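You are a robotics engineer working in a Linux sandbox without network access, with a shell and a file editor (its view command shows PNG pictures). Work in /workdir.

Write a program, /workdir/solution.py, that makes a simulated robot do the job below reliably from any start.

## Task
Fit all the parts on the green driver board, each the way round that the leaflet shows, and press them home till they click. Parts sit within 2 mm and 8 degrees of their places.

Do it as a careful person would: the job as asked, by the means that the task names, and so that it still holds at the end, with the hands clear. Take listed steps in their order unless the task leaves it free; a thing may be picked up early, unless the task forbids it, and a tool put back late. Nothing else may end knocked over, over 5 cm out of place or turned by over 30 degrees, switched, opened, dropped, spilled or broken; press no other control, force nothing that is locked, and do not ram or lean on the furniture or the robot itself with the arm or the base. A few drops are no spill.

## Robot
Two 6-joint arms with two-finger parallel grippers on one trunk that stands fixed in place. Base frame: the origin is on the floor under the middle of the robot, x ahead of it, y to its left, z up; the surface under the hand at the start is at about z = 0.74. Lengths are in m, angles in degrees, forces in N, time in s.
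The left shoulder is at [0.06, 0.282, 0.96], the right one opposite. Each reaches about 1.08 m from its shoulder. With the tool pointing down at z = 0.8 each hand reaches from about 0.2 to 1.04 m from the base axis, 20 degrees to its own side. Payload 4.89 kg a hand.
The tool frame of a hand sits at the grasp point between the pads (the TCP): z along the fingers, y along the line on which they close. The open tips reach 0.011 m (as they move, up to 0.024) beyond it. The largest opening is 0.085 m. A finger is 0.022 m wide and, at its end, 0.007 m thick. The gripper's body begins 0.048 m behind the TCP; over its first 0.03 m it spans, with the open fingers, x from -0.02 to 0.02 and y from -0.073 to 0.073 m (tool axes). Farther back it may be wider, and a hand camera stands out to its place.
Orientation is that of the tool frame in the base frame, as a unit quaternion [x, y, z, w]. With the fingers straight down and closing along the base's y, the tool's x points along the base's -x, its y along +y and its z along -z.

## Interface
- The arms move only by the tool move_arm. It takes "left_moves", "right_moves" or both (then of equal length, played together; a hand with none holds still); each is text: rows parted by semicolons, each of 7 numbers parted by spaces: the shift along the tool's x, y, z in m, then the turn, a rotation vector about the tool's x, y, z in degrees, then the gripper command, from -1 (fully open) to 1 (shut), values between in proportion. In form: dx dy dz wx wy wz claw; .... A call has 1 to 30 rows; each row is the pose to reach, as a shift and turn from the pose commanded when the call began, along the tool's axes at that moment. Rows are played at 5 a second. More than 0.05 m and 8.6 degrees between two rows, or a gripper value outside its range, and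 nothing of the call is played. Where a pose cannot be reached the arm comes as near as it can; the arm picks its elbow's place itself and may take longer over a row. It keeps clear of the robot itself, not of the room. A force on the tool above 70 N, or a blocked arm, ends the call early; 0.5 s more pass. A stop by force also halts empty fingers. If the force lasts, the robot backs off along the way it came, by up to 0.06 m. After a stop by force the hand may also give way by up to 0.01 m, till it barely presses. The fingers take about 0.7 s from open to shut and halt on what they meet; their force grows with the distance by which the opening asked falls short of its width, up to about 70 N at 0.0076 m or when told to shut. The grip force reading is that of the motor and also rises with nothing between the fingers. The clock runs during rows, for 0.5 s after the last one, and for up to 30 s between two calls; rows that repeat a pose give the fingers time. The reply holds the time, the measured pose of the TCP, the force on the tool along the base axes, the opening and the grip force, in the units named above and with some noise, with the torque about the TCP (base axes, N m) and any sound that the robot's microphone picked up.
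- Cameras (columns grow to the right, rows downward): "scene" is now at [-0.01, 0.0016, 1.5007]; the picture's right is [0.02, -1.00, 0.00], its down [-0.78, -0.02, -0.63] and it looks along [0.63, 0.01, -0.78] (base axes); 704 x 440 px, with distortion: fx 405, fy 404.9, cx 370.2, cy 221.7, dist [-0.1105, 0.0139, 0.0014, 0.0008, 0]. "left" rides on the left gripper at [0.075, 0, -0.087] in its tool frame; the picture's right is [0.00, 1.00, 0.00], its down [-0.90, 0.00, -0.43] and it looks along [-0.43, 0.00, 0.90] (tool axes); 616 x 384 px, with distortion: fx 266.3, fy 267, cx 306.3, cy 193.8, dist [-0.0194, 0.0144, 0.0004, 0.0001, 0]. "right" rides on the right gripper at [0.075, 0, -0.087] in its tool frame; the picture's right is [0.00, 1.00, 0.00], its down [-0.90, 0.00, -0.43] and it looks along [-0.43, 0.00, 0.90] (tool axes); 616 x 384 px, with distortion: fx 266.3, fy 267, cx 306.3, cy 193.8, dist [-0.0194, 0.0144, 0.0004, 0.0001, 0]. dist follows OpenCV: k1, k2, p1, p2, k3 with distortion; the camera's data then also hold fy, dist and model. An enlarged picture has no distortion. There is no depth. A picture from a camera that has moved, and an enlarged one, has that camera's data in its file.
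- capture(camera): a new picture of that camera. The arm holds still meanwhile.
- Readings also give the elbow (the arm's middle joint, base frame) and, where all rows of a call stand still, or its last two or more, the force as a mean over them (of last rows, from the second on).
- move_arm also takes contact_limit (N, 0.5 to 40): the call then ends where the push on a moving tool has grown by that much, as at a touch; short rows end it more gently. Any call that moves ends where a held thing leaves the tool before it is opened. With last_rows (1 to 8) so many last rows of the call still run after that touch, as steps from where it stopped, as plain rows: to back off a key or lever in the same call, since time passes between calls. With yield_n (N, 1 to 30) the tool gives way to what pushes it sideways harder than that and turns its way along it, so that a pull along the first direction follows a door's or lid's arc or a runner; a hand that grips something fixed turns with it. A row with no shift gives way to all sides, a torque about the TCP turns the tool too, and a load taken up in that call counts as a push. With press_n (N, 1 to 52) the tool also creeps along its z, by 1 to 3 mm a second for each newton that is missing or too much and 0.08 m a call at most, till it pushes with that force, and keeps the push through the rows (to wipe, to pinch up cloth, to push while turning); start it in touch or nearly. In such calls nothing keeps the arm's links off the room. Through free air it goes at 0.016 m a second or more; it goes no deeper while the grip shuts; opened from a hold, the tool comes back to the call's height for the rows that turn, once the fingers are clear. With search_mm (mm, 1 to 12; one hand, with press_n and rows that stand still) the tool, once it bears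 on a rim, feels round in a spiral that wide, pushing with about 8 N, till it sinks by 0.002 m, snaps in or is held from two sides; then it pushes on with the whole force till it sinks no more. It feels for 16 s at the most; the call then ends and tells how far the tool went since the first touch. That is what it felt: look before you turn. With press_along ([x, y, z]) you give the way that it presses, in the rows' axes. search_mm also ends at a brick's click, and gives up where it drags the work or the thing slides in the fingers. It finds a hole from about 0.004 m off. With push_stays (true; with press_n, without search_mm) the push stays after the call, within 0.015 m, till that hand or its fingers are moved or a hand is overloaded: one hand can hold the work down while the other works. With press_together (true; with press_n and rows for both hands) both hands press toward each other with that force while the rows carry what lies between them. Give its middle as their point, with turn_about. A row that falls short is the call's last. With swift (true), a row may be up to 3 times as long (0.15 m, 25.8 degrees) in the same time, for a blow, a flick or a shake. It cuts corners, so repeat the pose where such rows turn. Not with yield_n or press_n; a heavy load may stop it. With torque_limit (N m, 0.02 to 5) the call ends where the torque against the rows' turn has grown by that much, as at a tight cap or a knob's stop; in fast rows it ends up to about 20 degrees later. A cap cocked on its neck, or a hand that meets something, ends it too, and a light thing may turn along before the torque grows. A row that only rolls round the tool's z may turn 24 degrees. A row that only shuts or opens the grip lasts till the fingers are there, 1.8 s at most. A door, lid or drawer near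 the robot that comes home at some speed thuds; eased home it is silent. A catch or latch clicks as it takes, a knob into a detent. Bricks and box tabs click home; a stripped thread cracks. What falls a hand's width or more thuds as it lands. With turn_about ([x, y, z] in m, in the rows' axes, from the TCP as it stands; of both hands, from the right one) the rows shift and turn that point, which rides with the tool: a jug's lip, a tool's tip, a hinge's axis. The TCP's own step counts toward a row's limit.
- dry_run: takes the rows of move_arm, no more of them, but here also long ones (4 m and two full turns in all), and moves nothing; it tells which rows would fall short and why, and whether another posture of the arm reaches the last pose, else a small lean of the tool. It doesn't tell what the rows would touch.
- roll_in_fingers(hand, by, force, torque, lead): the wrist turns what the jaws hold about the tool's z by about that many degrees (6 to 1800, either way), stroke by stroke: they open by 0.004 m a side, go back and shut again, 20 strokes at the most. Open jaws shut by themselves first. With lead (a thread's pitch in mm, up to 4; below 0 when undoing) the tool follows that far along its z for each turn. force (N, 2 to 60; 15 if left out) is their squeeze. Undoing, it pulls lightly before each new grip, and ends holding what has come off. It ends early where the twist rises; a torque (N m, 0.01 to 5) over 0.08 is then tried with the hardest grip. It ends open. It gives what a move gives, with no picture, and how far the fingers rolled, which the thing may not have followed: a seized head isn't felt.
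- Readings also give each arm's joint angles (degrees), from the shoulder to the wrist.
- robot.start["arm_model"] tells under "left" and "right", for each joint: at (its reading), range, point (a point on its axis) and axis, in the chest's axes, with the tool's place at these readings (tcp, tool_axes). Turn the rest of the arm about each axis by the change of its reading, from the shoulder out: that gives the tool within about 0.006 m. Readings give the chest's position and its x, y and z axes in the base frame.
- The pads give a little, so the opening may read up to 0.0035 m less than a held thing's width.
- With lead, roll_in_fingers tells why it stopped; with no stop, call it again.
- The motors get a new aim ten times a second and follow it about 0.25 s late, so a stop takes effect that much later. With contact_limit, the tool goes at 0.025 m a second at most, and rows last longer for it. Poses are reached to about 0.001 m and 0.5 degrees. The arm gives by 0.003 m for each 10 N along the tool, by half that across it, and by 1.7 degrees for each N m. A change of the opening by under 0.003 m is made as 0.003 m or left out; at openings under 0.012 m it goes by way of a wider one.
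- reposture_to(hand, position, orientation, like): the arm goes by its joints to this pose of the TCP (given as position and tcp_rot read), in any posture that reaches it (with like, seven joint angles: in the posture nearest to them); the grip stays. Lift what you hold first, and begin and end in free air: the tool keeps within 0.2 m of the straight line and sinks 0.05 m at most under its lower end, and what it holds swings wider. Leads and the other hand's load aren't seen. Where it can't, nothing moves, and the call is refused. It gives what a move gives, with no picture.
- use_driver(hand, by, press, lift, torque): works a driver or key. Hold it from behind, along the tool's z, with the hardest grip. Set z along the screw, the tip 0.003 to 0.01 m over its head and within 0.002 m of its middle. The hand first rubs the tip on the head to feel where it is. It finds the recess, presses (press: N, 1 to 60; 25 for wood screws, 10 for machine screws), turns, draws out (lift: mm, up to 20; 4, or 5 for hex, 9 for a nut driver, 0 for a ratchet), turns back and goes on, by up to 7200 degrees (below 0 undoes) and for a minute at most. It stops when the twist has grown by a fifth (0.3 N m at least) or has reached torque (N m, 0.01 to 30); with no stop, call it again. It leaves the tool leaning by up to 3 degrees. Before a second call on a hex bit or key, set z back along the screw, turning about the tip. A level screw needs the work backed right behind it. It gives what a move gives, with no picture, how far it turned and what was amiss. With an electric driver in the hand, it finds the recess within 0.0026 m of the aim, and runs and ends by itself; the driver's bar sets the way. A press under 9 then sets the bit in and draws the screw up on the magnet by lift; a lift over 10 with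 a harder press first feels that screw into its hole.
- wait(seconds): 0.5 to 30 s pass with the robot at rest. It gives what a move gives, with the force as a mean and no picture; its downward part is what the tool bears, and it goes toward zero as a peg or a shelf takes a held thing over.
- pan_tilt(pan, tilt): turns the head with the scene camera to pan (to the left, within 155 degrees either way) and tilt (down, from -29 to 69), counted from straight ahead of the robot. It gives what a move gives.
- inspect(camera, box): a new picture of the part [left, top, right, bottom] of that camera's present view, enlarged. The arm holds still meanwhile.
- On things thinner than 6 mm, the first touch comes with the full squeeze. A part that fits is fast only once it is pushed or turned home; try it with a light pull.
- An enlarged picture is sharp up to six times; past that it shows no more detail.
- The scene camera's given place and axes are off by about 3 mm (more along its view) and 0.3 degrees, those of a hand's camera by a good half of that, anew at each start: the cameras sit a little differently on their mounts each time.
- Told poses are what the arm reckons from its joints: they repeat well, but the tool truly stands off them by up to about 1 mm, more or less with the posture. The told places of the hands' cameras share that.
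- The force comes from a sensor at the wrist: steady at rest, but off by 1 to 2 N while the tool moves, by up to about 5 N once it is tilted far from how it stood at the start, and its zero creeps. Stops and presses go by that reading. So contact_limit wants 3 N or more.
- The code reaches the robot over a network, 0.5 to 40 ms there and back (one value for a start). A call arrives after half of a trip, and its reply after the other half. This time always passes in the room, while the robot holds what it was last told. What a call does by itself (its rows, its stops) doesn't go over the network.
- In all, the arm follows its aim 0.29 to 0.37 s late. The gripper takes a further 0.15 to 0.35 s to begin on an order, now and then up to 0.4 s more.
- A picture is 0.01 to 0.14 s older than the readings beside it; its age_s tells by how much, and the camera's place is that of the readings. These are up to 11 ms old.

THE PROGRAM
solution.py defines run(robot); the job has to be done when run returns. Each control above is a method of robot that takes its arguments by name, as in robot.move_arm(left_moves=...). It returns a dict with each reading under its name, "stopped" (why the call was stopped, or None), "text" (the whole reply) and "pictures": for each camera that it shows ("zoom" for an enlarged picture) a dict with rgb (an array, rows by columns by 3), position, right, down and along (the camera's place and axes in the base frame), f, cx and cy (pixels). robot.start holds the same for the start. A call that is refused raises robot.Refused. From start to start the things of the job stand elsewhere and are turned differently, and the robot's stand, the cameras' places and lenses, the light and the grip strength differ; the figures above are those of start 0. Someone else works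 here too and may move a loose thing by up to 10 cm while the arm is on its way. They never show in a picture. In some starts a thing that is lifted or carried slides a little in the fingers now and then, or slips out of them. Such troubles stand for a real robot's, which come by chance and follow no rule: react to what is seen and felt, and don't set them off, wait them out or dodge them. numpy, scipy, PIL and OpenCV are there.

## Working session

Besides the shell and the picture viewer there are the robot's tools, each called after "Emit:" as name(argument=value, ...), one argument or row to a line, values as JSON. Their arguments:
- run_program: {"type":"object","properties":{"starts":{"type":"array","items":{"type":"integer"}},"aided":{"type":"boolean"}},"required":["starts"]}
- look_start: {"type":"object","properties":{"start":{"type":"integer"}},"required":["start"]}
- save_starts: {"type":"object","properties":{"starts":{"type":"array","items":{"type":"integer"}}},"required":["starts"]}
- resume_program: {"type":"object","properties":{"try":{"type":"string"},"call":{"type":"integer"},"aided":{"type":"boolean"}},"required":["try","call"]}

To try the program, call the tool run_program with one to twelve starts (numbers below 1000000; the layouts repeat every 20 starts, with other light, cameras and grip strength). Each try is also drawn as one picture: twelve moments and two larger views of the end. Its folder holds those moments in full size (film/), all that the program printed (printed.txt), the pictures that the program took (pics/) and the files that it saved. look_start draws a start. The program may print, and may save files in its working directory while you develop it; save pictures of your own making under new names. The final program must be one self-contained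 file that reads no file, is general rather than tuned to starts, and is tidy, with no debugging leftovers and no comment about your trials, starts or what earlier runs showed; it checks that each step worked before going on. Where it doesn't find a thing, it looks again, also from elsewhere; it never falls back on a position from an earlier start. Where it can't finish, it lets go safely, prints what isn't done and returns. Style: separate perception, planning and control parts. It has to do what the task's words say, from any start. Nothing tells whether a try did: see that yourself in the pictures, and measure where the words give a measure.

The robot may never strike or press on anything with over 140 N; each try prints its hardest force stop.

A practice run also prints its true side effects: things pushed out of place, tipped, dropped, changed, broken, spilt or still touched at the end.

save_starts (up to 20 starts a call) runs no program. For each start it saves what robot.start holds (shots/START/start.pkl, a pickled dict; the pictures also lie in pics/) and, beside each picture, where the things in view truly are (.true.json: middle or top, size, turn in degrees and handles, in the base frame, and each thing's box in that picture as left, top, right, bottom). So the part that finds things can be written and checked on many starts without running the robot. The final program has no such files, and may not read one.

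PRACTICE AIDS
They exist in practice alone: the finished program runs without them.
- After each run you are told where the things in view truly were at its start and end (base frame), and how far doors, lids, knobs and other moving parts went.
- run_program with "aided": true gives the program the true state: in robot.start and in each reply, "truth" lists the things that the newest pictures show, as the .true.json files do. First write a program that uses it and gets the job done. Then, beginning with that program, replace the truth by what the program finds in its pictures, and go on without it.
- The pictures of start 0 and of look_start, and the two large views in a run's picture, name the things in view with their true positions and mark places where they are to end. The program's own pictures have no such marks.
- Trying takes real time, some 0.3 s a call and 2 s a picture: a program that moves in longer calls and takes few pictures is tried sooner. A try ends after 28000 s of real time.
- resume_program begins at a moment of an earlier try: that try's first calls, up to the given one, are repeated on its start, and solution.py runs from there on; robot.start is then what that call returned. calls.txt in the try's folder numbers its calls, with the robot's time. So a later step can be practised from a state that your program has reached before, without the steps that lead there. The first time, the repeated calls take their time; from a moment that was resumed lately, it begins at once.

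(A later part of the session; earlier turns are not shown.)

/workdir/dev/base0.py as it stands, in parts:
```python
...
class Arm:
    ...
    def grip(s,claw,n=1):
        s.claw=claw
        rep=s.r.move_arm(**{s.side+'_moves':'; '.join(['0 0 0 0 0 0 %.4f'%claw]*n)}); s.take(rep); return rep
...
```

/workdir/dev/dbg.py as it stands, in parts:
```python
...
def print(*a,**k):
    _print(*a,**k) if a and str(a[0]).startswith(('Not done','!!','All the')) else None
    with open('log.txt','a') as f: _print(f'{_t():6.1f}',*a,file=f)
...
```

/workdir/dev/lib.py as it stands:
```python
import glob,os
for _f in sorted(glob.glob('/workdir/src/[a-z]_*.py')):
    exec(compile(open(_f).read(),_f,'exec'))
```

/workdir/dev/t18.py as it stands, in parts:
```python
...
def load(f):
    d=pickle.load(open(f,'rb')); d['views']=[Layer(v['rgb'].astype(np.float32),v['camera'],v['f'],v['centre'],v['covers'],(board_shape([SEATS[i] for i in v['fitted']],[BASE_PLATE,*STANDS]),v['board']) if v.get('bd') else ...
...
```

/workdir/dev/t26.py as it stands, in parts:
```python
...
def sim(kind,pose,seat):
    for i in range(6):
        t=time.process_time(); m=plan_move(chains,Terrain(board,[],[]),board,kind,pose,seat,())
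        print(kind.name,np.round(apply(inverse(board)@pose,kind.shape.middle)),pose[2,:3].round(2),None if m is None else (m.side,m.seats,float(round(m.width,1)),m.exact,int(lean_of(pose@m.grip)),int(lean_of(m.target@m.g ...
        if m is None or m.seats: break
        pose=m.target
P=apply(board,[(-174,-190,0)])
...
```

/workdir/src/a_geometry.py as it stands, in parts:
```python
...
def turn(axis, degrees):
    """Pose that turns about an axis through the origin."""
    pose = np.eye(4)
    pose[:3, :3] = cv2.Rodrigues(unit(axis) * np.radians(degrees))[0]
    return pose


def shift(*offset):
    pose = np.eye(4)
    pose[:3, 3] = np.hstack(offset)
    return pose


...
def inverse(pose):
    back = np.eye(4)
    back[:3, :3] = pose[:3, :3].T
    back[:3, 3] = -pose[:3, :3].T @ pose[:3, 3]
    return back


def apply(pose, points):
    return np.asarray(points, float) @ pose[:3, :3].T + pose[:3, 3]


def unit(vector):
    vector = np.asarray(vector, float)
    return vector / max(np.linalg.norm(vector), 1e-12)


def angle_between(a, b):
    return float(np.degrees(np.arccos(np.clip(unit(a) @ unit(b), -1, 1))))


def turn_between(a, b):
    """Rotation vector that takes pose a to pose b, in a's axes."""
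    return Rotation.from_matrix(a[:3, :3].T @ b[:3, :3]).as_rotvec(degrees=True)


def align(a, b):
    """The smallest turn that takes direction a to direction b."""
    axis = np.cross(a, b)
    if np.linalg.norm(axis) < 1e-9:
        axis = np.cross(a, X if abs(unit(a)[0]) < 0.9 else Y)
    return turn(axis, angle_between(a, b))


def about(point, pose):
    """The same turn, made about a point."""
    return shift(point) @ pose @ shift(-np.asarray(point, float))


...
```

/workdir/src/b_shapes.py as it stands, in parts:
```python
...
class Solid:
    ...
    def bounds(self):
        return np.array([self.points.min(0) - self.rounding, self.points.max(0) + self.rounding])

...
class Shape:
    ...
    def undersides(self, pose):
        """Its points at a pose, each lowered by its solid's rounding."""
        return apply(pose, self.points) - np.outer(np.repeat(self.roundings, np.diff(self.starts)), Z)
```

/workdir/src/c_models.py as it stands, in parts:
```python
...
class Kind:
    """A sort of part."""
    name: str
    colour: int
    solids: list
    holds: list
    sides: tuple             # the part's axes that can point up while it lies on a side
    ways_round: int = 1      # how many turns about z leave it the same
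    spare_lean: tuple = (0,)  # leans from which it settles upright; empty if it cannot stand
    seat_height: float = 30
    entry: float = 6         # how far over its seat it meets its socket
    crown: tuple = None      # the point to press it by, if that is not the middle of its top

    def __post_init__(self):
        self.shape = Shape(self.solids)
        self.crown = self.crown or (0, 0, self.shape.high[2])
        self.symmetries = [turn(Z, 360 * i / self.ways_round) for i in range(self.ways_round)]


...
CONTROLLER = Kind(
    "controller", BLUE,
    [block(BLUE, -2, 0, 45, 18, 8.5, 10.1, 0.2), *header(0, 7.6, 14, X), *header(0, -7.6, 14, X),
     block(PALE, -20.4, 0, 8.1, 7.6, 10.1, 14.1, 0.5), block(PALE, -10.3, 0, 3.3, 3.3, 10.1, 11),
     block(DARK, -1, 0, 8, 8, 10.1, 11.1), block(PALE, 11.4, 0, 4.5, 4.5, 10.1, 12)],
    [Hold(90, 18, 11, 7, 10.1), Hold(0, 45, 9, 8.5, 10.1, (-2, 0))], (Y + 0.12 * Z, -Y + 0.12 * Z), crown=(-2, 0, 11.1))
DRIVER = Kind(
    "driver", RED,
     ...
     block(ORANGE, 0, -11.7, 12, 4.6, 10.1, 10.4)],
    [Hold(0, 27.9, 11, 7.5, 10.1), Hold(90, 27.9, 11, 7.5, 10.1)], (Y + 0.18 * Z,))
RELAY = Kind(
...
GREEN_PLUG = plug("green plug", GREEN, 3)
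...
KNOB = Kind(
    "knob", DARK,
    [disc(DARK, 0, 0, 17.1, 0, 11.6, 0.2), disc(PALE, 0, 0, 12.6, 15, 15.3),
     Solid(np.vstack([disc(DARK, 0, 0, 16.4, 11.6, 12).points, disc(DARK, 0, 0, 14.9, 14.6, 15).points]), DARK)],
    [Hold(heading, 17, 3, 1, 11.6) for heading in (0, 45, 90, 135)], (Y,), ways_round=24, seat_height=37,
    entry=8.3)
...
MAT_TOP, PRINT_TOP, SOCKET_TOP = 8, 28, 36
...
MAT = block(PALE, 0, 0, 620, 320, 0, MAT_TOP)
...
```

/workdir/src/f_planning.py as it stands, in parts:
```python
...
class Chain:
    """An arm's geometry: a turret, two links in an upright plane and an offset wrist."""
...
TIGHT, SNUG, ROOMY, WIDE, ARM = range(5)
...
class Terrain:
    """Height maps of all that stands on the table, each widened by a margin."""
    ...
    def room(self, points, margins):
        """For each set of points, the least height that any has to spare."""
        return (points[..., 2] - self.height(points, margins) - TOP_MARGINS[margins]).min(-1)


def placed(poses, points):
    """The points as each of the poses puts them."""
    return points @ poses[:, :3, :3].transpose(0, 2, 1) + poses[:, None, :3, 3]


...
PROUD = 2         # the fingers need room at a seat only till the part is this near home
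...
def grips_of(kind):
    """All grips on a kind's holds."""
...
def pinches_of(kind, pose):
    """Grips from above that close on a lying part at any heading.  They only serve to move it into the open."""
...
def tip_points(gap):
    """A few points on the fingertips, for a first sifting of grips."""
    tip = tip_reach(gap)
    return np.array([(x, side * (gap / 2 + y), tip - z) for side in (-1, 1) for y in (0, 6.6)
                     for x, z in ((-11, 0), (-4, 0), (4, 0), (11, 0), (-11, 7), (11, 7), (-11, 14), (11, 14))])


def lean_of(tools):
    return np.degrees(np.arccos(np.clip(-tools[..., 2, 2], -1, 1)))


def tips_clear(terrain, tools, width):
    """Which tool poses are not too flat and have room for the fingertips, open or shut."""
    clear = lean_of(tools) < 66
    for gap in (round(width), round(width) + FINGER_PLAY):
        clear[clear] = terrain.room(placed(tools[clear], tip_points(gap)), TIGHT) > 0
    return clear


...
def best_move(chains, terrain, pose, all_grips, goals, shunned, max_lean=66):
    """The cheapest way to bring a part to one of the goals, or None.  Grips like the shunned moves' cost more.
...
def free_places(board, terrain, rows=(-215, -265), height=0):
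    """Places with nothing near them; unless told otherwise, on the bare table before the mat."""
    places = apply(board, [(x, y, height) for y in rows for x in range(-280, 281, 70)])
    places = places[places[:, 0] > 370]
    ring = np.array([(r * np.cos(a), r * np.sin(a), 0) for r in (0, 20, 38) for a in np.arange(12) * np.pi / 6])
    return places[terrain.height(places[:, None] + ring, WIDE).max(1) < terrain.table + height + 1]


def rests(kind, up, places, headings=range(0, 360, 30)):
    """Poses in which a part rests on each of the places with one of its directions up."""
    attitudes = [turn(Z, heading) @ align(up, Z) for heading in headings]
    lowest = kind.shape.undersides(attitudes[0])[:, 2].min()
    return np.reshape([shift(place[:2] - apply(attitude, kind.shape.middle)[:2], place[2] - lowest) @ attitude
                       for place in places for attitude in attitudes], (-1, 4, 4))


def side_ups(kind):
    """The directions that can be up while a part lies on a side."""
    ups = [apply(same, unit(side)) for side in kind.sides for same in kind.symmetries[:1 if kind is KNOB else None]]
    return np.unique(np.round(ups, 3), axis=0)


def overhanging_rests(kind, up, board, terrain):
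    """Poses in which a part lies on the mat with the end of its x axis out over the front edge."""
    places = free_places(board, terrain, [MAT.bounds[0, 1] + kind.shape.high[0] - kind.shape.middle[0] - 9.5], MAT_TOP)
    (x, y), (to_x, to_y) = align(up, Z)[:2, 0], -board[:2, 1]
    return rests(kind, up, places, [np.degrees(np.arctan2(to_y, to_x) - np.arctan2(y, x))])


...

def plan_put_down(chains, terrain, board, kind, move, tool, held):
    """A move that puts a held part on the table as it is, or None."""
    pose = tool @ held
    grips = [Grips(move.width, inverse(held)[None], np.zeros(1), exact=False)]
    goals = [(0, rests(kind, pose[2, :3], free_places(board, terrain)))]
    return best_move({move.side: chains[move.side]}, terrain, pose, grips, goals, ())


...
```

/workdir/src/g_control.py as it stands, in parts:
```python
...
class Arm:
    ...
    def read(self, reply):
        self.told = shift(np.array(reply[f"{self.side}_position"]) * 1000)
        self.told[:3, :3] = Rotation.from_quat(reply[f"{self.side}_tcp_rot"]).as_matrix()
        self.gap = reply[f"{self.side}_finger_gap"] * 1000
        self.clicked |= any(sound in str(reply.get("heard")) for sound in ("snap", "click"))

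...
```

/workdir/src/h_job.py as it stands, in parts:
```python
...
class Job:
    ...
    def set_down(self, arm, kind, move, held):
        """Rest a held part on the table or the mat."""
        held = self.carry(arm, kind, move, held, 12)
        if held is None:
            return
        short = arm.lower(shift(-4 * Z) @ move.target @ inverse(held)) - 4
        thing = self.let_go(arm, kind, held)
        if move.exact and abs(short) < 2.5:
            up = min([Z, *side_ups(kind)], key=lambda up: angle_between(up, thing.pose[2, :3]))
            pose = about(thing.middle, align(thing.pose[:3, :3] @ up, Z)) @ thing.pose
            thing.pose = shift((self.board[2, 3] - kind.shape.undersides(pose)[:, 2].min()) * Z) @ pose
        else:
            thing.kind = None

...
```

```bash
cd /workdir; cat src/d_vision.py
```

```text
# ======================================================================================
# Perception: fitting known shapes to pictures
# ======================================================================================

HUES = {BLUE: (196, 240), RED: (-18, 11), GREEN: (105, 162), ORANGE: (14, 35), YELLOW: (38, 64)}


def colour_maps(rgb):
    """For each colour, how well each pixel matches it (0 to 1)."""
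    hue, _, value = cv2.split(cv2.cvtColor(rgb, cv2.COLOR_RGB2HSV))
    saturation = (value - rgb.min(2)) / (value + 8)
    maps = np.zeros((8,) + value.shape, np.float32)
    for colour, (low, high) in HUES.items():
        off = np.abs((hue - (low + high) / 2 + 180) % 360 - 180) - (high - low) / 2
        least = 0.33 if colour in (ORANGE, YELLOW) else 0.22
        maps[colour] = ramp(off, 9, 0) * ramp(saturation, least, least + 0.14)
    plain = 1 - maps.max(0)
    maps[DARK] = plain * ramp(value / np.percentile(value, 65), 0.7, 0.45)
    maps[PALE] = plain - maps[DARK]
    maps[LACQUER] = maps[GREEN]
    return maps


def round_kernel(diameter):
    return cv2.getStructuringElement(cv2.MORPH_ELLIPSE, (int(diameter / 2) * 2 + 1,) * 2)


class Layer:
    """A picture at one resolution, with its pinhole camera.

    Covers are convex sets of points that hide what is behind them; the backdrop is a shape
    that is known to be in the room, with its pose.
    """

    def __init__(self, rgb, camera, f, centre, covers=(), backdrop=None):
        self.rgb, self.camera, self.f, self.centre = rgb, camera, f, np.asarray(centre, float)
        self.covers, self.backdrop = covers, backdrop
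        self.size = np.array(rgb.shape[1::-1])
        self._reduced = {1: self}

    @cached_property
    def maps(self):
        maps = colour_maps(self.rgb)
        lacquer = self.expected[LACQUER] & (maps[GREEN] > 0.5)
        if lacquer.any():  # The board is a bluer green than the plugs.
            hue = cv2.cvtColor(self.rgb, cv2.COLOR_RGB2HSV)[..., 0]
            usual = np.clip(np.median(hue[lacquer]), 146, 160)
            maps[GREEN] *= 1 - self.expected[LACQUER] * ramp(hue, usual - 12, usual - 6)
        return maps

    @cached_property
    def expected(self):
        """For each colour, the pixels where the backdrop shows it anyway."""
        masks = np.zeros((8, *self.size[::-1]), bool)
        if self.backdrop:
            shape, pose = self.backdrop
            canvas, _ = draw(shape, pose, self)
            kernel = round_kernel(3.5 / self.grain(self.on_level(self.size / 2, pose[2, 3])))
            for colour in set(shape.colours) - {PALE}:
                masks[colour] = cv2.dilate(np.uint8((canvas >= 0) & (shape.colours[canvas] == colour)), kernel)
        return masks

    @cached_property
    def seen(self):
        """The pixels that the hand and what it holds leave free."""
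        return ~self.mask(self.covers, 1.5 * self.f / 110 + 1)

    def mask(self, outlines, border):
        """The pixels within a border of any of these convex sets of points."""
        mask = np.zeros(self.size[::-1], np.uint8)
        for points in outlines:
            hull = cv2.convexHull(np.round(self.project(points)).astype(np.int32))
            cv2.fillConvexPoly(mask, hull, 1)
            cv2.polylines(mask, [hull], True, 1, max(1, round(2 * border)))
        return mask > 0

    def reduced(self, factor):
        if factor not in self._reduced:
            width, height = self.size // factor
            rgb = cv2.resize(self.rgb[:height * factor, :width * factor], (width, height), interpolation=cv2.INTER_AREA)
            self._reduced[factor] = Layer(rgb, self.camera, self.f / factor, (self.centre + 0.5) / factor - 0.5,
                                          self.covers, self.backdrop)
        return self._reduced[factor]

    def corrected(self, fix):
        """The same picture, with its camera moved in its own axes."""
        layer = Layer(self.rgb, self.camera @ fix, self.f, self.centre, self.covers)
        layer.maps, layer.seen = self.maps, self.seen
        return layer

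    def at_grain(self, grain, point):
        """The layer whose pixels are about grain mm wide at a point."""
        return self.reduced(max(1, round(grain / self.grain(point))))

    def grain(self, point):
        return np.linalg.norm(point - self.camera[:3, 3]) / self.f

    def project(self, points):
        local = apply(inverse(self.camera), points)
        return local[..., :2] / np.maximum(local[..., 2:], 1) * self.f + self.centre

    def ray(self, pixel):
        return unit(self.camera[:3, :3] @ np.append((pixel - self.centre) / self.f, 1))

    def on_level(self, pixel, height):
        ray = self.ray(pixel)
        return self.camera[:3, 3] + ray * (height - self.camera[2, 3]) / ray[2]

    def shows(self, pixels, border=0):
        return np.all((pixels >= border) & (pixels <= self.size - 1 - border), axis=-1)


def draw(shape, pose, layer, size=None, corner=(0, 0)):
    """Picture of which solid shows where (-1 for none), and each solid's outline as point numbers."""
    pixels = (layer.project(apply(pose, shape.points)) - corner).astype(np.float32)
    eye = apply(inverse(pose), layer.camera[:3, 3])
    behind = (eye[shape.split_axis] > shape.split_at) == shape.split_below
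    width, height = layer.size if size is None else size
    canvas = np.full((height, width), -1, np.int16)
    fixed = np.round(pixels * 16).astype(np.int32)
    low, high = (bound.reduceat(pixels, shape.starts[:-1]) for bound in (np.minimum, np.maximum))
    shown = np.all((high >= 0) & (low < (width, height)), axis=1)
    overlap = np.all((low[:, None] < high[None]) & (low[None] < high[:, None]), axis=2)
    behind &= overlap & shown
    np.fill_diagonal(behind, False)
    outlines = {}
    scale = 1 / layer.grain(apply(pose, shape.middle))
    while shown.any():
        covered = behind[shown].sum(0)
        for index in np.flatnonzero(shown & (covered == covered[shown].min())):
            first, last = shape.starts[index:index + 2]
            outline = first + cv2.convexHull(pixels[first:last], returnPoints=False)[:, 0]
            cv2.fillConvexPoly(canvas, fixed[outline], int(index), shift=4)
            border = round(2 * shape.roundings[index] * scale - 1)
            if border > 1:
                cv2.polylines(canvas, [fixed[outline]], True, int(index), border, shift=4)
            outlines[index] = outline
            shown[index] = False
    return canvas, outlines


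def sample(image, pixels):
    pixels = pixels.astype(np.float32)
    return cv2.remap(image, pixels[..., 0], pixels[..., 1], cv2.INTER_LINEAR, borderMode=cv2.BORDER_REPLICATE)


@dataclass
class Edges:
    """Points on a shape's visible outlines, and how far along its normal the picture shows each."""
    points: np.ndarray
    normals: np.ndarray
    offsets: np.ndarray
    strengths: np.ndarray
    solids: np.ndarray


def outline_points(shape, pose, layer, fine):
    """Visible outline points: places, pixels, outward normals, their solids and the colours outside."""
    canvas, outlines = draw(shape, pose, layer)
    sides = [(a, b, index) for index, outline in outlines.items() if fine or not shape.slender[index]
             for a, b in zip(outline, np.roll(outline, -1))]
    if not sides:
        return None
    first, second, solids = np.array(sides).T
    corners = apply(pose, shape.points)
    corner_pixels = layer.project(corners)
    along = corner_pixels[second] - corner_pixels[first]
    lengths = np.linalg.norm(along, axis=1)
    counts = np.round(lengths / np.where(shape.slender[solids], 20, 5 if fine else 2.5) + 0.2).astype(int)
    side = np.repeat(np.arange(len(counts)), counts)
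    share = ((np.arange(len(side)) - np.repeat(np.cumsum(counts) - counts, counts) + 0.5) / counts[side])[:, None]
    points = corners[first[side]] * (1 - share) + corners[second[side]] * share
    normals = along[side][:, ::-1] * (1, -1) / lengths[side, None]
    solids = solids[side]
    depths = apply(inverse(layer.camera), points)[:, 2]
    pixels = layer.project(points) + normals * (shape.roundings[solids] * layer.f / depths)[:, None]
    inner, outer = (tuple(np.clip(np.round(pixels + step * normals), 0, layer.size - 1).astype(int).T[::-1])
                    for step in (-1.5, 2))
    inside, outside = canvas[inner], canvas[outer]
    beyond = np.where(outside < 0, -1, shape.colours[outside])
    keep = layer.shows(pixels, 3) & layer.seen[outer] & (inside == solids) & (beyond != shape.colours[solids])
    return (points[keep], pixels[keep], normals[keep], solids[keep], beyond[keep]) if keep.any() else None


def find_edges(shape, pose, layer, reach, fine):
    """Look along each outline normal, up to reach pixels, for the edge that the shape predicts there."""
    found = outline_points(shape, pose, layer, fine)
    if found is None:
        return None
    points, pixels, normals, solids, beyond = found
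    width = 2
    steps = np.arange(-reach - width, reach + width) + 0.5
    lines = pixels[:, None] + steps[None, :, None] * normals[:, None]

    def two_sides(profile):
        sums = np.cumsum(np.insert(profile, 0, 0, axis=1), axis=1) / width
        means = sums[:, width:] - sums[:, :-width]
        return means[:, :-width], means[:, width:]

    inner, outer = two_sides(sample(layer.rgb, lines))
    contrast = np.linalg.norm(inner - outer, axis=2) / ((inner + outer).mean(2) + 20)
    own, other = np.zeros((2,) + lines.shape[:2], np.float32)
    for colour in np.unique(np.append(shape.colours[solids], beyond[beyond >= 0])):
        profile = sample(layer.maps[colour], lines)
        own[shape.colours[solids] == colour] = profile[shape.colours[solids] == colour]
        other[beyond == colour] = profile[beyond == colour]
    (own_in, own_out), (other_in, other_out) = two_sides(own), two_sides(other)
    fitting = 0.15 + 0.35 * own_in + 0.5 * np.clip(own_in - own_out + other_out - other_in, -1, 1)
    response = np.tanh(2 * contrast) * np.maximum(fitting, 0)
    places = np.arange(-reach, reach + 1)
    best = np.clip((response * np.exp(-0.7 * (places / reach) ** 2)).argmax(1), 1, 2 * reach - 1)
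    rows = np.arange(len(best))
    before, peak, after = (contrast[rows, best + i] for i in (-1, 0, 1))
    fraction = np.clip(0.5 * (after - before) / np.maximum(2 * peak - before - after, 1e-6), -1, 1)
    return Edges(points, normals, places[best] + fraction, response[rows, best], solids)


def edge_slopes(edges, layer, pivot):
    """How each edge's offset (mm) answers to a shift and to a turn (radians) of the shape about a pivot."""
    local = apply(inverse(layer.camera), edges.points)
    lean = -(edges.normals * local[:, :2]).sum(1) / local[:, 2]
    slopes = np.column_stack([edges.normals, lean]) @ layer.camera[:3, :3].T
    return np.hstack([slopes, np.cross(edges.points - pivot, slopes)]), edges.offsets * local[:, 2] / layer.f


WIDE_FIT = ((0.7, 7, 4), (0.35, 5, 3), (0.12, 5, 3))
NEAR_FIT = ((0.35, 7, 3), (0.12, 5, 3))


def stiffness_of(slack, axes=np.eye(4)):
    """How a pose resists a step, given how far it may be off along and about some axes."""
    give = np.kron(np.eye(2), axes[:3, :3]) / (np.array(slack) * ([1] * 3 + [np.pi / 180] * 3))
    return give @ give.T


def robust_step(rows, stiffness, moved, grain, reach):
    """The step that takes up the edges' offsets, with little heed to those that disagree."""
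    slopes, offsets, weights = (np.concatenate(column) for column in zip(*rows))
    step = np.zeros(len(moved))
    for spread in grain * np.array([reach, reach / 2, 2, 1.5]):
        trust = weights / (1 + ((offsets - slopes @ step) / spread) ** 2) / (6 * grain) ** 2
        step = np.linalg.solve(slopes.T @ (slopes * trust[:, None]) + stiffness,
                               slopes.T @ (offsets * trust) - stiffness @ moved)
    return step


def motion(step, pivot=(0, 0, 0)):
    return shift(step[:3]) @ about(pivot, turn(step[3:], np.degrees(np.linalg.norm(step[3:]))))


def fit_pose(shape, pose, views, stages=WIDE_FIT, slack=(20, 20, 20, 40, 40, 40), axes=np.eye(4), pivot=None):
    """Move a pose till the shape's outlines lie on the pictures' edges.

    Stages are (pixel size in mm, reach in pixels, rounds).
    """
    local_pivot = shape.middle if pivot is None else apply(inverse(pose), pivot)
    stiffness, moved = stiffness_of(slack, axes), np.zeros(6)
    for grain, reach, rounds in stages:
        for _ in range(rounds):
            centre, rows = apply(pose, local_pivot), []
            for view in views:
                layer = view.at_grain(grain, apply(pose, shape.middle))
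                edges = find_edges(shape, pose, layer, reach, fine=grain < 0.3)
                if edges is not None:
                    rows.append((*edge_slopes(edges, layer, centre), edges.strengths))
            if not rows:
                return pose
            step = robust_step(rows, stiffness, moved, grain, reach)
            moved += step
            pose = motion(step, centre) @ pose
    return pose


def fit_camera(bodies, fix, stages):
    """Fit bodies, each (shape, pose, views, slack), along with the camera's true pose in its told one."""
    poses = [pose for _, pose, _, _ in bodies]
    stiffness = block_diag(*[stiffness_of(slack) for *_, slack in bodies], stiffness_of((3, 3, 4, 0.25, 0.25, 0.25)))
    moved = np.zeros(len(stiffness))
    for grain, reach, rounds in stages:
        for _ in range(rounds):
            rows = []
            for index, (shape, _, views, _) in enumerate(bodies):
                centre = apply(poses[index], shape.middle)
                for view in views:
                    layer = view.at_grain(grain, centre).corrected(fix)
                    edges = find_edges(shape, poses[index], layer, reach, fine=False)
                    if edges is not None:
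                        slopes = np.zeros((len(edges.points), len(bodies) + 1, 6))
                        slopes[:, index], offsets = edge_slopes(edges, layer, centre)
                        slopes[:, -1] = -edge_slopes(edges, layer, layer.camera[:3, 3])[0] @ np.kron(
                            np.eye(2), layer.camera[:3, :3])
                        rows.append((slopes.reshape(len(slopes), -1), offsets, edges.strengths))
            step = robust_step(rows, stiffness, moved, grain, reach)
            moved += step
            *steps, camera_step = step.reshape(-1, 6)
            poses = [motion(part, apply(pose, body[0].middle)) @ pose for part, pose, body in zip(steps, poses, bodies)]
            fix = fix @ motion(camera_step)
    return fix, poses


def colour_gain(layer, colour):
    """What a pixel adds to a fit if the shape puts this colour there."""
    if colour == PALE:
        return (1.1 * layer.maps[PALE] - 1) * layer.seen
    return (2 * layer.maps[colour] - 1) * (0.6 if colour == DARK else 1) * (layer.seen & ~layer.expected[colour])


def rate_pose(shape, pose, views):
    """How well the pictures bear a pose out: (evidence to rank poses by, quality from 0 to 1)."""
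    centre = apply(pose, shape.middle)
    evidence, quality = 0.0, []
    for view in views:
        layer = view.at_grain(0.2, centre)
        grain = layer.grain(centre)
        canvas, _ = draw(shape, pose, layer)
        edges = find_edges(shape, pose, layer, 4, fine=True)
        if edges is None:
            return -np.inf, 0.0
        colours = np.where((canvas < 0) | ~layer.seen, -1, shape.colours[canvas])
        support = np.exp(-(edges.offsets * grain / max(0.3, 1.3 * grain)) ** 2) * ramp(edges.strengths, 0.03, 0.15)
        evidence += grain ** 2 * sum(colour_gain(layer, c)[colours == c].sum() for c in np.unique(shape.colours))
        evidence += 5 * grain * (support - 0.4).sum()
        match = sum(layer.maps[c][colours == c].sum() for c in np.unique(shape.colours)) / (colours >= 0).sum()
        quality.append(support.mean() * ramp(match, 0.2, 0.6))
    return evidence / len(views), float(np.mean(quality))


def meeting_point(origins, rays):
    """The point nearest to some rays, and its distance from them."""
    flats = [np.eye(3) - np.outer(ray, ray) for ray in rays]
    point = np.linalg.solve(sum(flats), sum(flat @ origin for flat, origin in zip(flats, origins)))
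    return point, max(np.linalg.norm(flat @ (point - origin)) for flat, origin in zip(flats, origins))


def match_attitudes(shape, attitudes, views, guess, reach, grain=0.65):
    """Slide the shape's picture, in each attitude, to where it fits best: [(score, pose)], best first."""
    colours = np.unique(shape.colours)
    windows = []
    for view in views:
        layer = view.at_grain(grain, guess)
        half, play = (int(np.ceil(length / layer.grain(guess))) for length in (shape.radius + 1, reach))
        pixel = layer.project(guess)
        corner = np.round(pixel).astype(int) - half
        move = np.float32([[1, 0, play - corner[0]], [0, 1, play - corner[1]]])
        gains = cv2.warpAffine(np.dstack([colour_gain(layer, c) for c in colours]), move, (2 * (half + play) + 1,) * 2)
        windows.append((layer, pixel, corner, half, play, gains))
    matches = []
    for attitude in attitudes:
        pose = shift(guess) @ attitude @ shift(-shape.middle)
        score, rays = 0.0, []
        for layer, pixel, corner, half, play, gains in windows:
            canvas, _ = draw(shape, pose, layer, (2 * half + 1,) * 2, corner)
            stencil = (np.where(canvas < 0, -1, shape.colours[canvas])[..., None] == colours).astype(np.float32)
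            _, best, _, place = cv2.minMaxLoc(cv2.matchTemplate(gains, stencil, cv2.TM_CCORR))
            score += best * layer.grain(guess) ** 2 / len(views)
            rays.append(layer.ray(pixel + np.array(place) - play))
        if len(views) > 1:
            middle, miss = meeting_point([view.camera[:3, 3] for view in views], rays)
        else:
            middle, miss = views[0].on_level(views[0].project(views[0].camera[:3, 3] + 100 * rays[0]), guess[2]), 0
        matches.append((score - 8 * miss, shift(middle - guess) @ pose))
    return sorted(matches, key=lambda match: -match[0])
```

```bash
cd /workdir/dev; cat util.py; cat > t27.py <<'E'
from util import *
import pickle,time
st=pickle.load(open('../shots/4/start.pkl','rb')); chains={side:Chain(st,side) for side in ('left','right')}
board=shift(760,5,740)@turn(Z,-90)
terrain=Terrain(board,[],[])
P=apply(board,[(-174,-190,0)])
for kind,up in ((CONTROLLER,unit((-0.07,0,-1))),(GREEN_PLUG,-Z)):
    pose=rests(kind,up,P,[20])[0]
    print(kind.name)
    for g in grips_of(kind):
        c=tips_clear(terrain,pose@g.poses,g.width); print(' w',g.width,len(g.poses),c.sum(), np.unique(np.round(lean_of(pose@g.poses[c]))) if c.any() else None)
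    over=overhanging_rests(kind,up,board,terrain)
    print('over',len(over), apply(inverse(board)@over[0],[kind.shape.low,kind.shape.high]).round(1))
    m=best_move(chains,terrain,pose,grips_of(kind),[(0,over)],())
    print(m and (m.side,m.width,m.cost))
    for g in grips_of(kind):
        c=tips_clear(terrain,over[3]@g.poses,g.width); print(' w',g.width,len(g.poses),c.sum(), np.unique(np.round(lean_of(over[3]@g.poses[c]))) if c.any() else None)
    places=free_places(board,terrain)
    for side in side_ups(kind):
        for s in (pose,over[3]):
            m=best_move(chains,terrain,s,grips_of(kind),[(0,rests(kind,side,places))],())
            print('  lay',side,m and (m.side,m.width,round(m.cost,2),lean_of(s@m.grip),lean_of(m.target@m.grip)))
E
python t27.py
```

```text
from lib import *
import json
def view_of(pic,fix=np.eye(4),bal=(1,1,1)):
    cam=frame(pic['right'],pic['down'],pic['along'],np.array(pic['position'])*1000)
    u,_,vt=np.linalg.svd(cam[:3,:3]); cam[:3,:3]=u@vt
    return Layer(cv2.GaussianBlur(pic['rgb'].astype(np.float32)*np.float32(bal),(0,0),0.7),cam@fix,pic['f'],(pic['cx']-OFF,pic['cy']-OFF))
OFF=0.0
def view_file(f,**k):
    pic=json.load(open(f[:-4]+'.json')); pic['rgb']=cv2.imread(f)[:,:,::-1]; return view_of(pic,**k)
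def overlay(shape,pose,view,crop=None,size=None,txt='',gain=None):
    im=view.rgb[:,:,::-1]; im=np.clip(255*(im/max(np.percentile(im,99.5),100))**0.8,0,255).astype(np.uint8).copy()
    if pose is not None:
        o=outline_points(shape,pose,view,True)
        if o is not None:
            for p in o[1]: cv2.circle(im,(int(p[0]*16),int(p[1]*16)),14,(255,0,255),-1,cv2.LINE_AA,4)
    if crop:
        c=view.project(apply(pose,shape.middle)) if pose is not None else view.size/2
        im=cv2.getRectSubPix(im,(crop,crop),(float(c[0]),float(c[1])))
    im=im[::-1,::-1].copy()
    if size: im=cv2.resize(im,(size,size*im.shape[0]//im.shape[1]),interpolation=cv2.INTER_AREA)
    cv2.putText(im,txt,(3,14),0,0.45,(0,255,255),1); return im
def sheet(ims,cols,out):
    ims=list(ims)
    while len(ims)%cols: ims.append(ims[0]*0)
    cv2.imwrite(out,np.vstack([np.hstack(ims[i:i+cols]) for i in range(0,len(ims),cols)]))
def atts(ups,n=24): return [turn(Z,a)@align(u,Z) for u in ups for a in np.arange(n)*360/n]
AX=[Z,-Z,X,-X,Y,-Y]
def unpack(d):
    v=Layer(d['rgb'].astype(np.float32),d['camera'],d['f'],d['centre']); v.tool=d.get('tool'); v.gap=d.get('gap'); return v
controller
 w 18 35312 980 [ 1.  4.  6.  9. 11. 14. 16. 19. 21. 24. 26. 29. 31. 34. 36. 39. 41. 44.
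 46. 49. 51. 54. 56. 59. 61. 64. 66.]
 w 45 34664 0 None
over 9 [[-271.  -125.    22.6]
 [-289.  -169.     5.4]]
('left', 18, np.float64(0.14213796223816388))
 w 18 35312 1056 [ 1.  4.  6.  9. 11. 14. 16. 19. 21. 24. 26. 29. 31. 34. 36. 39. 41. 44.
 46. 49. 51. 54. 56. 59. 61. 64. 66.]
 w 45 34664 1538 [ 4.  6. 11. 16. 20. 25. 30. 35. 40. 45. 50. 55. 60. 65.]
  lay [ 0.    -0.993  0.119] None
  lay [ 0.    -0.993  0.119] None
  lay [0.    0.993 0.119] None
  lay [0.    0.993 0.119] None
green plug
 w 15 36432 2996 [ 0.  5. 10. 15. 20. 25. 30. 35. 40. 45. 50. 55. 60. 65.]
 w 12 36432 2996 [ 0.  5. 10. 15. 20. 25. 30. 35. 40. 45. 50. 55. 60. 65.]
over 9 [[-274.  -154.5   27. ]
 [-286.  -169.5    8. ]]
('left', 15, np.float64(0.23733271718850552))
 w 15 36432 2996 [ 0.  5. 10. 15. 20. 25. 30. 35. 40. 45. 50. 55. 60. 65.]
 w 12 36432 5438 [ 0.  5. 10. 15. 20. 25. 30. 35. 40. 45. 50. 55. 60. 65.]
  lay [-1.  0.  0.] None
  lay [-1.  0.  0.] None
  lay [ 0. -1.  0.] None
  lay [ 0. -1.  0.] None
  lay [0. 1. 0.] None
  lay [0. 1. 0.] None
  lay [1. 0. 0.] None
  lay [1. 0. 0.] ('left', 12, np.float64(1.58), np.float64(45.0), np.float64(45.0))
```

```bash
cd /workdir/dev; cat > t27.py <<'E'
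from util import *
import pickle,time
st=pickle.load(open('../shots/4/start.pkl','rb')); chains={side:Chain(st,side) for side in ('left','right')}
board=shift(760,5,740)@turn(Z,-90)
terrain=Terrain(board,[],[])
P=apply(board,[(-174,-190,0)])
kind,up=CONTROLLER,unit((-0.07,0,-1))
over=overhanging_rests(kind,up,board,terrain)
places=free_places(board,terrain)
g=grips_of(kind)[1]
for side in side_ups(kind):
    T=rests(kind,side,places)[0]
    a=tips_clear(terrain,over[3]@g.poses,g.width); b=tips_clear(terrain,T@g.poses,g.width)
    print(side,a.sum(),b.sum(),(a&b).sum())
    ra=np.minimum(*[terrain.room(placed(over[3]@g.poses,tip_points(w)),TIGHT) for w in (45,51)])
    rb=np.minimum(*[terrain.room(placed(T@g.poses,tip_points(w)),TIGHT) for w in (45,51)])
    ok=(lean_of(over[3]@g.poses)<66)&(lean_of(T@g.poses)<66)
    m=np.where(ok,np.minimum(ra,rb),-99)
    for i in np.argsort(-m)[:10:2]: print('  ',m[i].round(2),ra[i].round(2),rb[i].round(2),lean_of(over[3]@g.poses[i]).round(),lean_of(T@g.poses[i]).round(),g.costs[i].round(2))
E
python t27.py
```

```text
[ 0.    -0.993  0.119] 1538 4714 0
   -0.61 0.23 -0.61 65.0 32.0 1.51
   -1.04 0.02 -1.04 65.0 32.0 1.51
   -1.34 -1.34 -0.61 60.0 37.0 1.43
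   -1.46 -0.2 -1.46 65.0 32.0 1.45
   -1.58 -1.58 0.44 65.0 32.0 1.43
[0.    0.993 0.119] 1538 4714 0
   -0.61 0.23 -0.61 65.0 32.0 1.51
   -1.04 0.02 -1.04 65.0 32.0 1.51
   -1.34 -1.34 -0.61 60.0 37.0 1.43
   -1.46 -0.2 -1.46 65.0 32.0 1.45
   -1.58 -1.58 0.44 65.0 32.0 1.43
```

```bash
cd /workdir; cd dev; timeout 500 python t26.py
```

```text
controller [-174. -190.    6.] [-0.07  0.   -1.  ] ('left', False, 22.4, False, 0, 0, 1.21) 0.7
controller [-210. -215.    6.] [-0.07  0.   -1.  ] ('left', False, 18.7, False, 0, 0, 0.98) 0.5
controller [-210. -215.    6.] [-0.07  0.   -1.  ] ('left', False, 18.7, False, 0, 0, 0.98) 0.4
controller [-210. -215.    6.] [-0.07  0.   -1.  ] ('left', False, 18.7, False, 0, 0, 0.98) 0.4
controller [-210. -215.    6.] [-0.07  0.   -1.  ] ('left', False, 18.7, False, 0, 0, 0.98) 0.4
controller [-210. -215.    6.] [-0.07  0.   -1.  ] ('left', False, 18.7, False, 0, 0, 0.98) 0.4
display [-174. -190.    6.] [ 0.  0. -1.] ('left', False, 27.9, True, 60, 40, 4.48) 0.5
display [-140. -215.   13.] [0.   0.98 0.18] ('left', False, 27.9, True, 49, 29, 1.01) 0.1
display [-140. -215.    6.] [0. 0. 1.] ('left', True, 27.9, True, 0, 0, 0.52) 0.1
driver [-174. -190.   11.] [ 0.  0. -1.] ('left', False, 20.6, True, 40, 33, 1.26) 1.1
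driver [-140. -215.    7.] [ 0.96  0.   -0.28] ('left', False, 20.6, True, 56, 38, 3.32) 0.1
driver [-140. -215.   12.] [0.21 0.   0.98] ('left', True, 8.8, True, 11, 0, 0.61) 0.1
relay [-174. -190.   12.] [ 0.  0. -1.] ('left', False, 15.6, True, 50, 40, 1.36) 0.7
relay [-210. -215.   10.] [0. 1. 0.] ('left', False, 15.6, True, 40, 50, 1.22) 0.2
relay [-210. -215.   12.] [0. 0. 1.] ('left', True, 15.6, True, 0, 0, 0.5) 0.2
green plug [-174. -190.   10.] [ 0.  0. -1.] ('left', False, 15.0, False, 0, 0, 0.24) 0.9
green plug [-140. -162.   18.] [ 0.  0. -1.] ('left', False, 12.0, True, 49, 40, 1.53) 0.5
green plug [-140. -215.    8.] [1. 0. 0.] ('left', False, 12.0, True, 40, 50, 1.51) 0.2
green plug [-140. -215.   10.] [0. 0. 1.] ('left', True, 15.0, True, 0, 0, 0.6) 0.1
knob [-174. -190.    8.] [ 0.  0. -1.] ('left', False, 17.0, True, 60, 29, 1.48) 1.0
knob [-210. -215.    9.] [0. 1. 0.] ('left', False, 17.0, True, 25, 65, 2.35) 0.2
knob [-210. -215.    8.] [0. 0. 1.] ('left', True, 17.0, True, 0, 0, 0.42) 0.4
fuse [-318.   -9.    6.] [ 0.5  -0.86  0.07] ('left', False, 23.9, False, 24, 24, 2.47) 0.6
fuse [-280. -215.    6.] [ 0.5  -0.86  0.07] ('left', False, 18.7, False, 0, 0, 0.98) 0.3
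fuse [-280. -215.    6.] [ 0.5  -0.86  0.07] ('left', False, 18.7, False, 0, 0, 0.98) 0.3
fuse [-280. -215.    6.] [ 0.5  -0.86  0.07] ('left', False, 18.7, False, 0, 0, 0.98) 0.3
fuse [-280. -215.    6.] [ 0.5  -0.86  0.07] ('left', False, 18.7, False, 0, 0, 0.98) 0.3
fuse [-280. -215.    6.] [ 0.5  -0.86  0.07] ('left', False, 18.7, False, 0, 0, 0.98) 0.3
fuse [-318.   -9.    6.] [ 0.5  -0.86  0.07] ('left', False, 23.5, False, 24, 25, 2.45) 0.4
fuse [-280. -215.    6.] [ 0.5  -0.86  0.07] ('left', False, 18.7, False, 0, 0, 0.98) 0.3
fuse [-280. -215.    6.] [ 0.5  -0.86  0.07] ('left', False, 18.7, False, 0, 0, 0.98) 0.3
fuse [-280. -215.    6.] [ 0.5  -0.86  0.07] ('left', False, 18.7, False, 0, 0, 0.98) 0.3
fuse [-280. -215.    6.] [ 0.5  -0.86  0.07] ('left', False, 18.7, False, 0, 0, 0.98) 0.3
fuse [-280. -215.    6.] [ 0.5  -0.86  0.07] ('left', False, 18.7, False, 0, 0, 0.98) 0.3
[True, True, True, True, True, True, True, True, True, True, True, True, True, True]
```

```bash
cd /workdir; python - <<'E'
import re
def sub(f,a,b):
    s=open(f).read(); assert s.count(a)==1,(f,a,s.count(a)); open(f,'w').write(s.replace(a,b))
sub('src/b_shapes.py','''    seat_height: float = 30
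''','''    spare_fall: tuple = (0, 25)  # leans, towards its back, from which it settles on a side
    seat_height: float = 30
''')
sub('src/c_models.py','''(Y + 0.12 * Z, -Y + 0.12 * Z), crown=(-2, 0, 11.1))''','''(Y + 0.12 * Z, -Y + 0.12 * Z),
    spare_lean=(0, 54), spare_fall=(0,), crown=(-2, 0, 11.1))''')
sub('src/c_models.py','''(Y + 0.18 * Z,))''','''(Y + 0.18 * Z, -Y + 0.18 * Z),
    spare_fall=(0,))''')
f='src/f_planning.py'
s=open(f).read()
a=s.index('def overhanging_rests'); b=s.index('def plan_put_down')
s=s[:a]+'''def at_rest(kind, pose, table):
    """The pose in which a part that is let go on the table comes to stand or to lie on a side."""
    up = min([Z, *side_ups(kind)], key=lambda up: angle_between(up, pose[2, :3]))
    pose = about(apply(pose, kind.shape.middle), align(pose[:3, :3] @ up, Z)) @ pose
    return shift((table - kind.shape.undersides(pose)[:, 2].min()) * Z) @ pose


def overhanging_rests(kind, up, side, board, terrain):
    """Poses in which a part lies on the mat with one of its sides out over the front edge."""
    half = abs((kind.shape.high - kind.shape.middle) @ side)
    places = free_places(board, terrain, [MAT.bounds[0, 1] + max(half - 8, 0.6 * half)], MAT_TOP)
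    (x, y, _), (to_x, to_y) = apply(align(up, Z), side), -board[:2, 1]
    return rests(kind, up, places, [np.degrees(np.arctan2(to_y, to_x) - np.arctan2(y, x))])


def plan_move(chains, terrain, board, kind, pose, seat, shunned):
    """The next move that brings a part nearer to its seat, or None.

    A part goes straight to its seat if it can.  Else it is stood up on the table, or laid on a side from
    which it can be stood up; a part on its back may go to the mat's edge first, for a deeper grip.
    Failing all that, it is moved into the open.
    """
    places, up = free_places(board, terrain), pose[2, :3]
    ways_round = kind.symmetries[::3 if kind is KNOB else 1]
    seated = [(0, (board @ shift(PROUD * Z) @ seat.pose @ same)[None]) for same in ways_round]
    standing = [(min(lean / 12, 2), rests(kind, apply(turn(Y, tilt), Z), places))
                for lean in kind.spare_lean for tilt in {lean, -lean}]

    def advance(start, shun):
        move = best_move(chains, terrain, start, grips_of(kind), seated, shun, 2 if kind.spare_lean else 55)
        if move:
            return replace(move, seats=True)
        return best_move(chains, terrain, start, grips_of(kind), standing, shun)

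    def lay(start, shun):
        lying = [(fall / 30, rests(kind, apply(turn(np.cross(Z, side), fall), side), places))
                 for side in side_ups(kind) for fall in kind.spare_fall]
        for _ in range(6):
            move = best_move(chains, terrain, start, grips_of(kind), lying, shun)
            if move is None or advance(at_rest(kind, move.target, terrain.table), ()):
                return move
            lying = [(cost, poses[np.abs(poses - move.target)[:, :3, :3].max((1, 2)) > 0.1]) for cost, poses in lying]
        return None

    def to_edge(side):
        goals = [(1, overhanging_rests(kind, up, side, board, terrain))]
        move = best_move(chains, terrain, pose, grips_of(kind), goals, shunned)
        following = move and lay(move.target, ())
        return following and replace(move, cost=move.cost + following.cost)

    move = advance(pose, shunned)
    if move is None:
        move = lay(pose, shunned)
        if up[2] < -0.8 and (move is None or move.cost > 3):
            move = min(filter(None, [move, *map(to_edge, (X, Y, -Y))]), key=lambda move: move.cost, default=None)
    return move or best_move(chains, terrain, pose, pinches_of(kind, pose), [(0, rests(kind, up, places))], shunned)


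'''+s[b:]
open(f,'w').write(s)
sub('src/h_job.py','''        if move.exact and abs(short) < 2.5:
            up = min([Z, *side_ups(kind)], key=lambda up: angle_between(up, thing.pose[2, :3]))
            pose = about(thing.middle, align(thing.pose[:3, :3] @ up, Z)) @ thing.pose
            thing.pose = shift((self.board[2, 3] - kind.shape.undersides(pose)[:, 2].min()) * Z) @ pose
        else:''','''        pose = at_rest(kind, thing.pose, self.board[2, 3])
        if move.exact and abs(short) < 2.5 and np.linalg.norm(turn_between(pose, thing.pose)) < 15:
            thing.pose = pose
        else:''')
E
cd dev; cat lib.py; sed -i 's/        pose=m.target/        pose=m.target if m.target[2,2]<-0.95 else at_rest(kind,m.target,740)/' t26.py; python build.py; timeout 500 python t26.py
```

```text
import glob,os
for _f in sorted(glob.glob('/workdir/src/[a-z]_*.py')):
    exec(compile(open(_f).read(),_f,'exec'))
controller [-174. -190.    6.] [-0.07  0.   -1.  ] ('left', False, 22.4, False, 0, 0, 1.21) 0.7
controller [-210. -215.    6.] [-0.07  0.   -1.  ] ('left', False, 18.7, False, 0, 0, 0.98) 0.5
controller [-210. -215.    6.] [-0.07  0.   -1.  ] ('left', False, 18.7, False, 0, 0, 0.98) 0.4
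controller [-210. -215.    6.] [-0.07  0.   -1.  ] ('left', False, 18.7, False, 0, 0, 0.98) 0.4
controller [-210. -215.    6.] [-0.07  0.   -1.  ] ('left', False, 18.7, False, 0, 0, 0.98) 0.4
controller [-210. -215.    6.] [-0.07  0.   -1.  ] ('left', False, 18.7, False, 0, 0, 0.98) 0.4
display [-174. -190.    6.] [ 0.  0. -1.] ('left', False, 27.9, True, 60, 40, 4.48) 0.5Traceback (most recent call last):
  File "<stdin>", line 4, in <module>
  File "<stdin>", line 3, in sub
AssertionError: ('src/b_shapes.py', '    seat_height: float = 30\n', 0)
Traceback (most recent call last):
  File "/workdir/dev/t26.py", line 13, in <module>
    for i in (4,1,5,8,12): sim(SEATS[i].kind,rests(SEATS[i].kind,-Z,P,[20])[0],SEATS[i])
                           ~~~^^^^^^^^^^^^^^^^^^^^^^^^^^^^^^^^^^^^^^^^^^^^^^^^^^^^^^^^^^
  File "/workdir/dev/t26.py", line 10, in sim
    pose=m.target if m.target[2,2]<-0.95 else at_rest(kind,m.target,740)
                                              ^^^^^^^
NameError: name 'at_rest' is not defined
```

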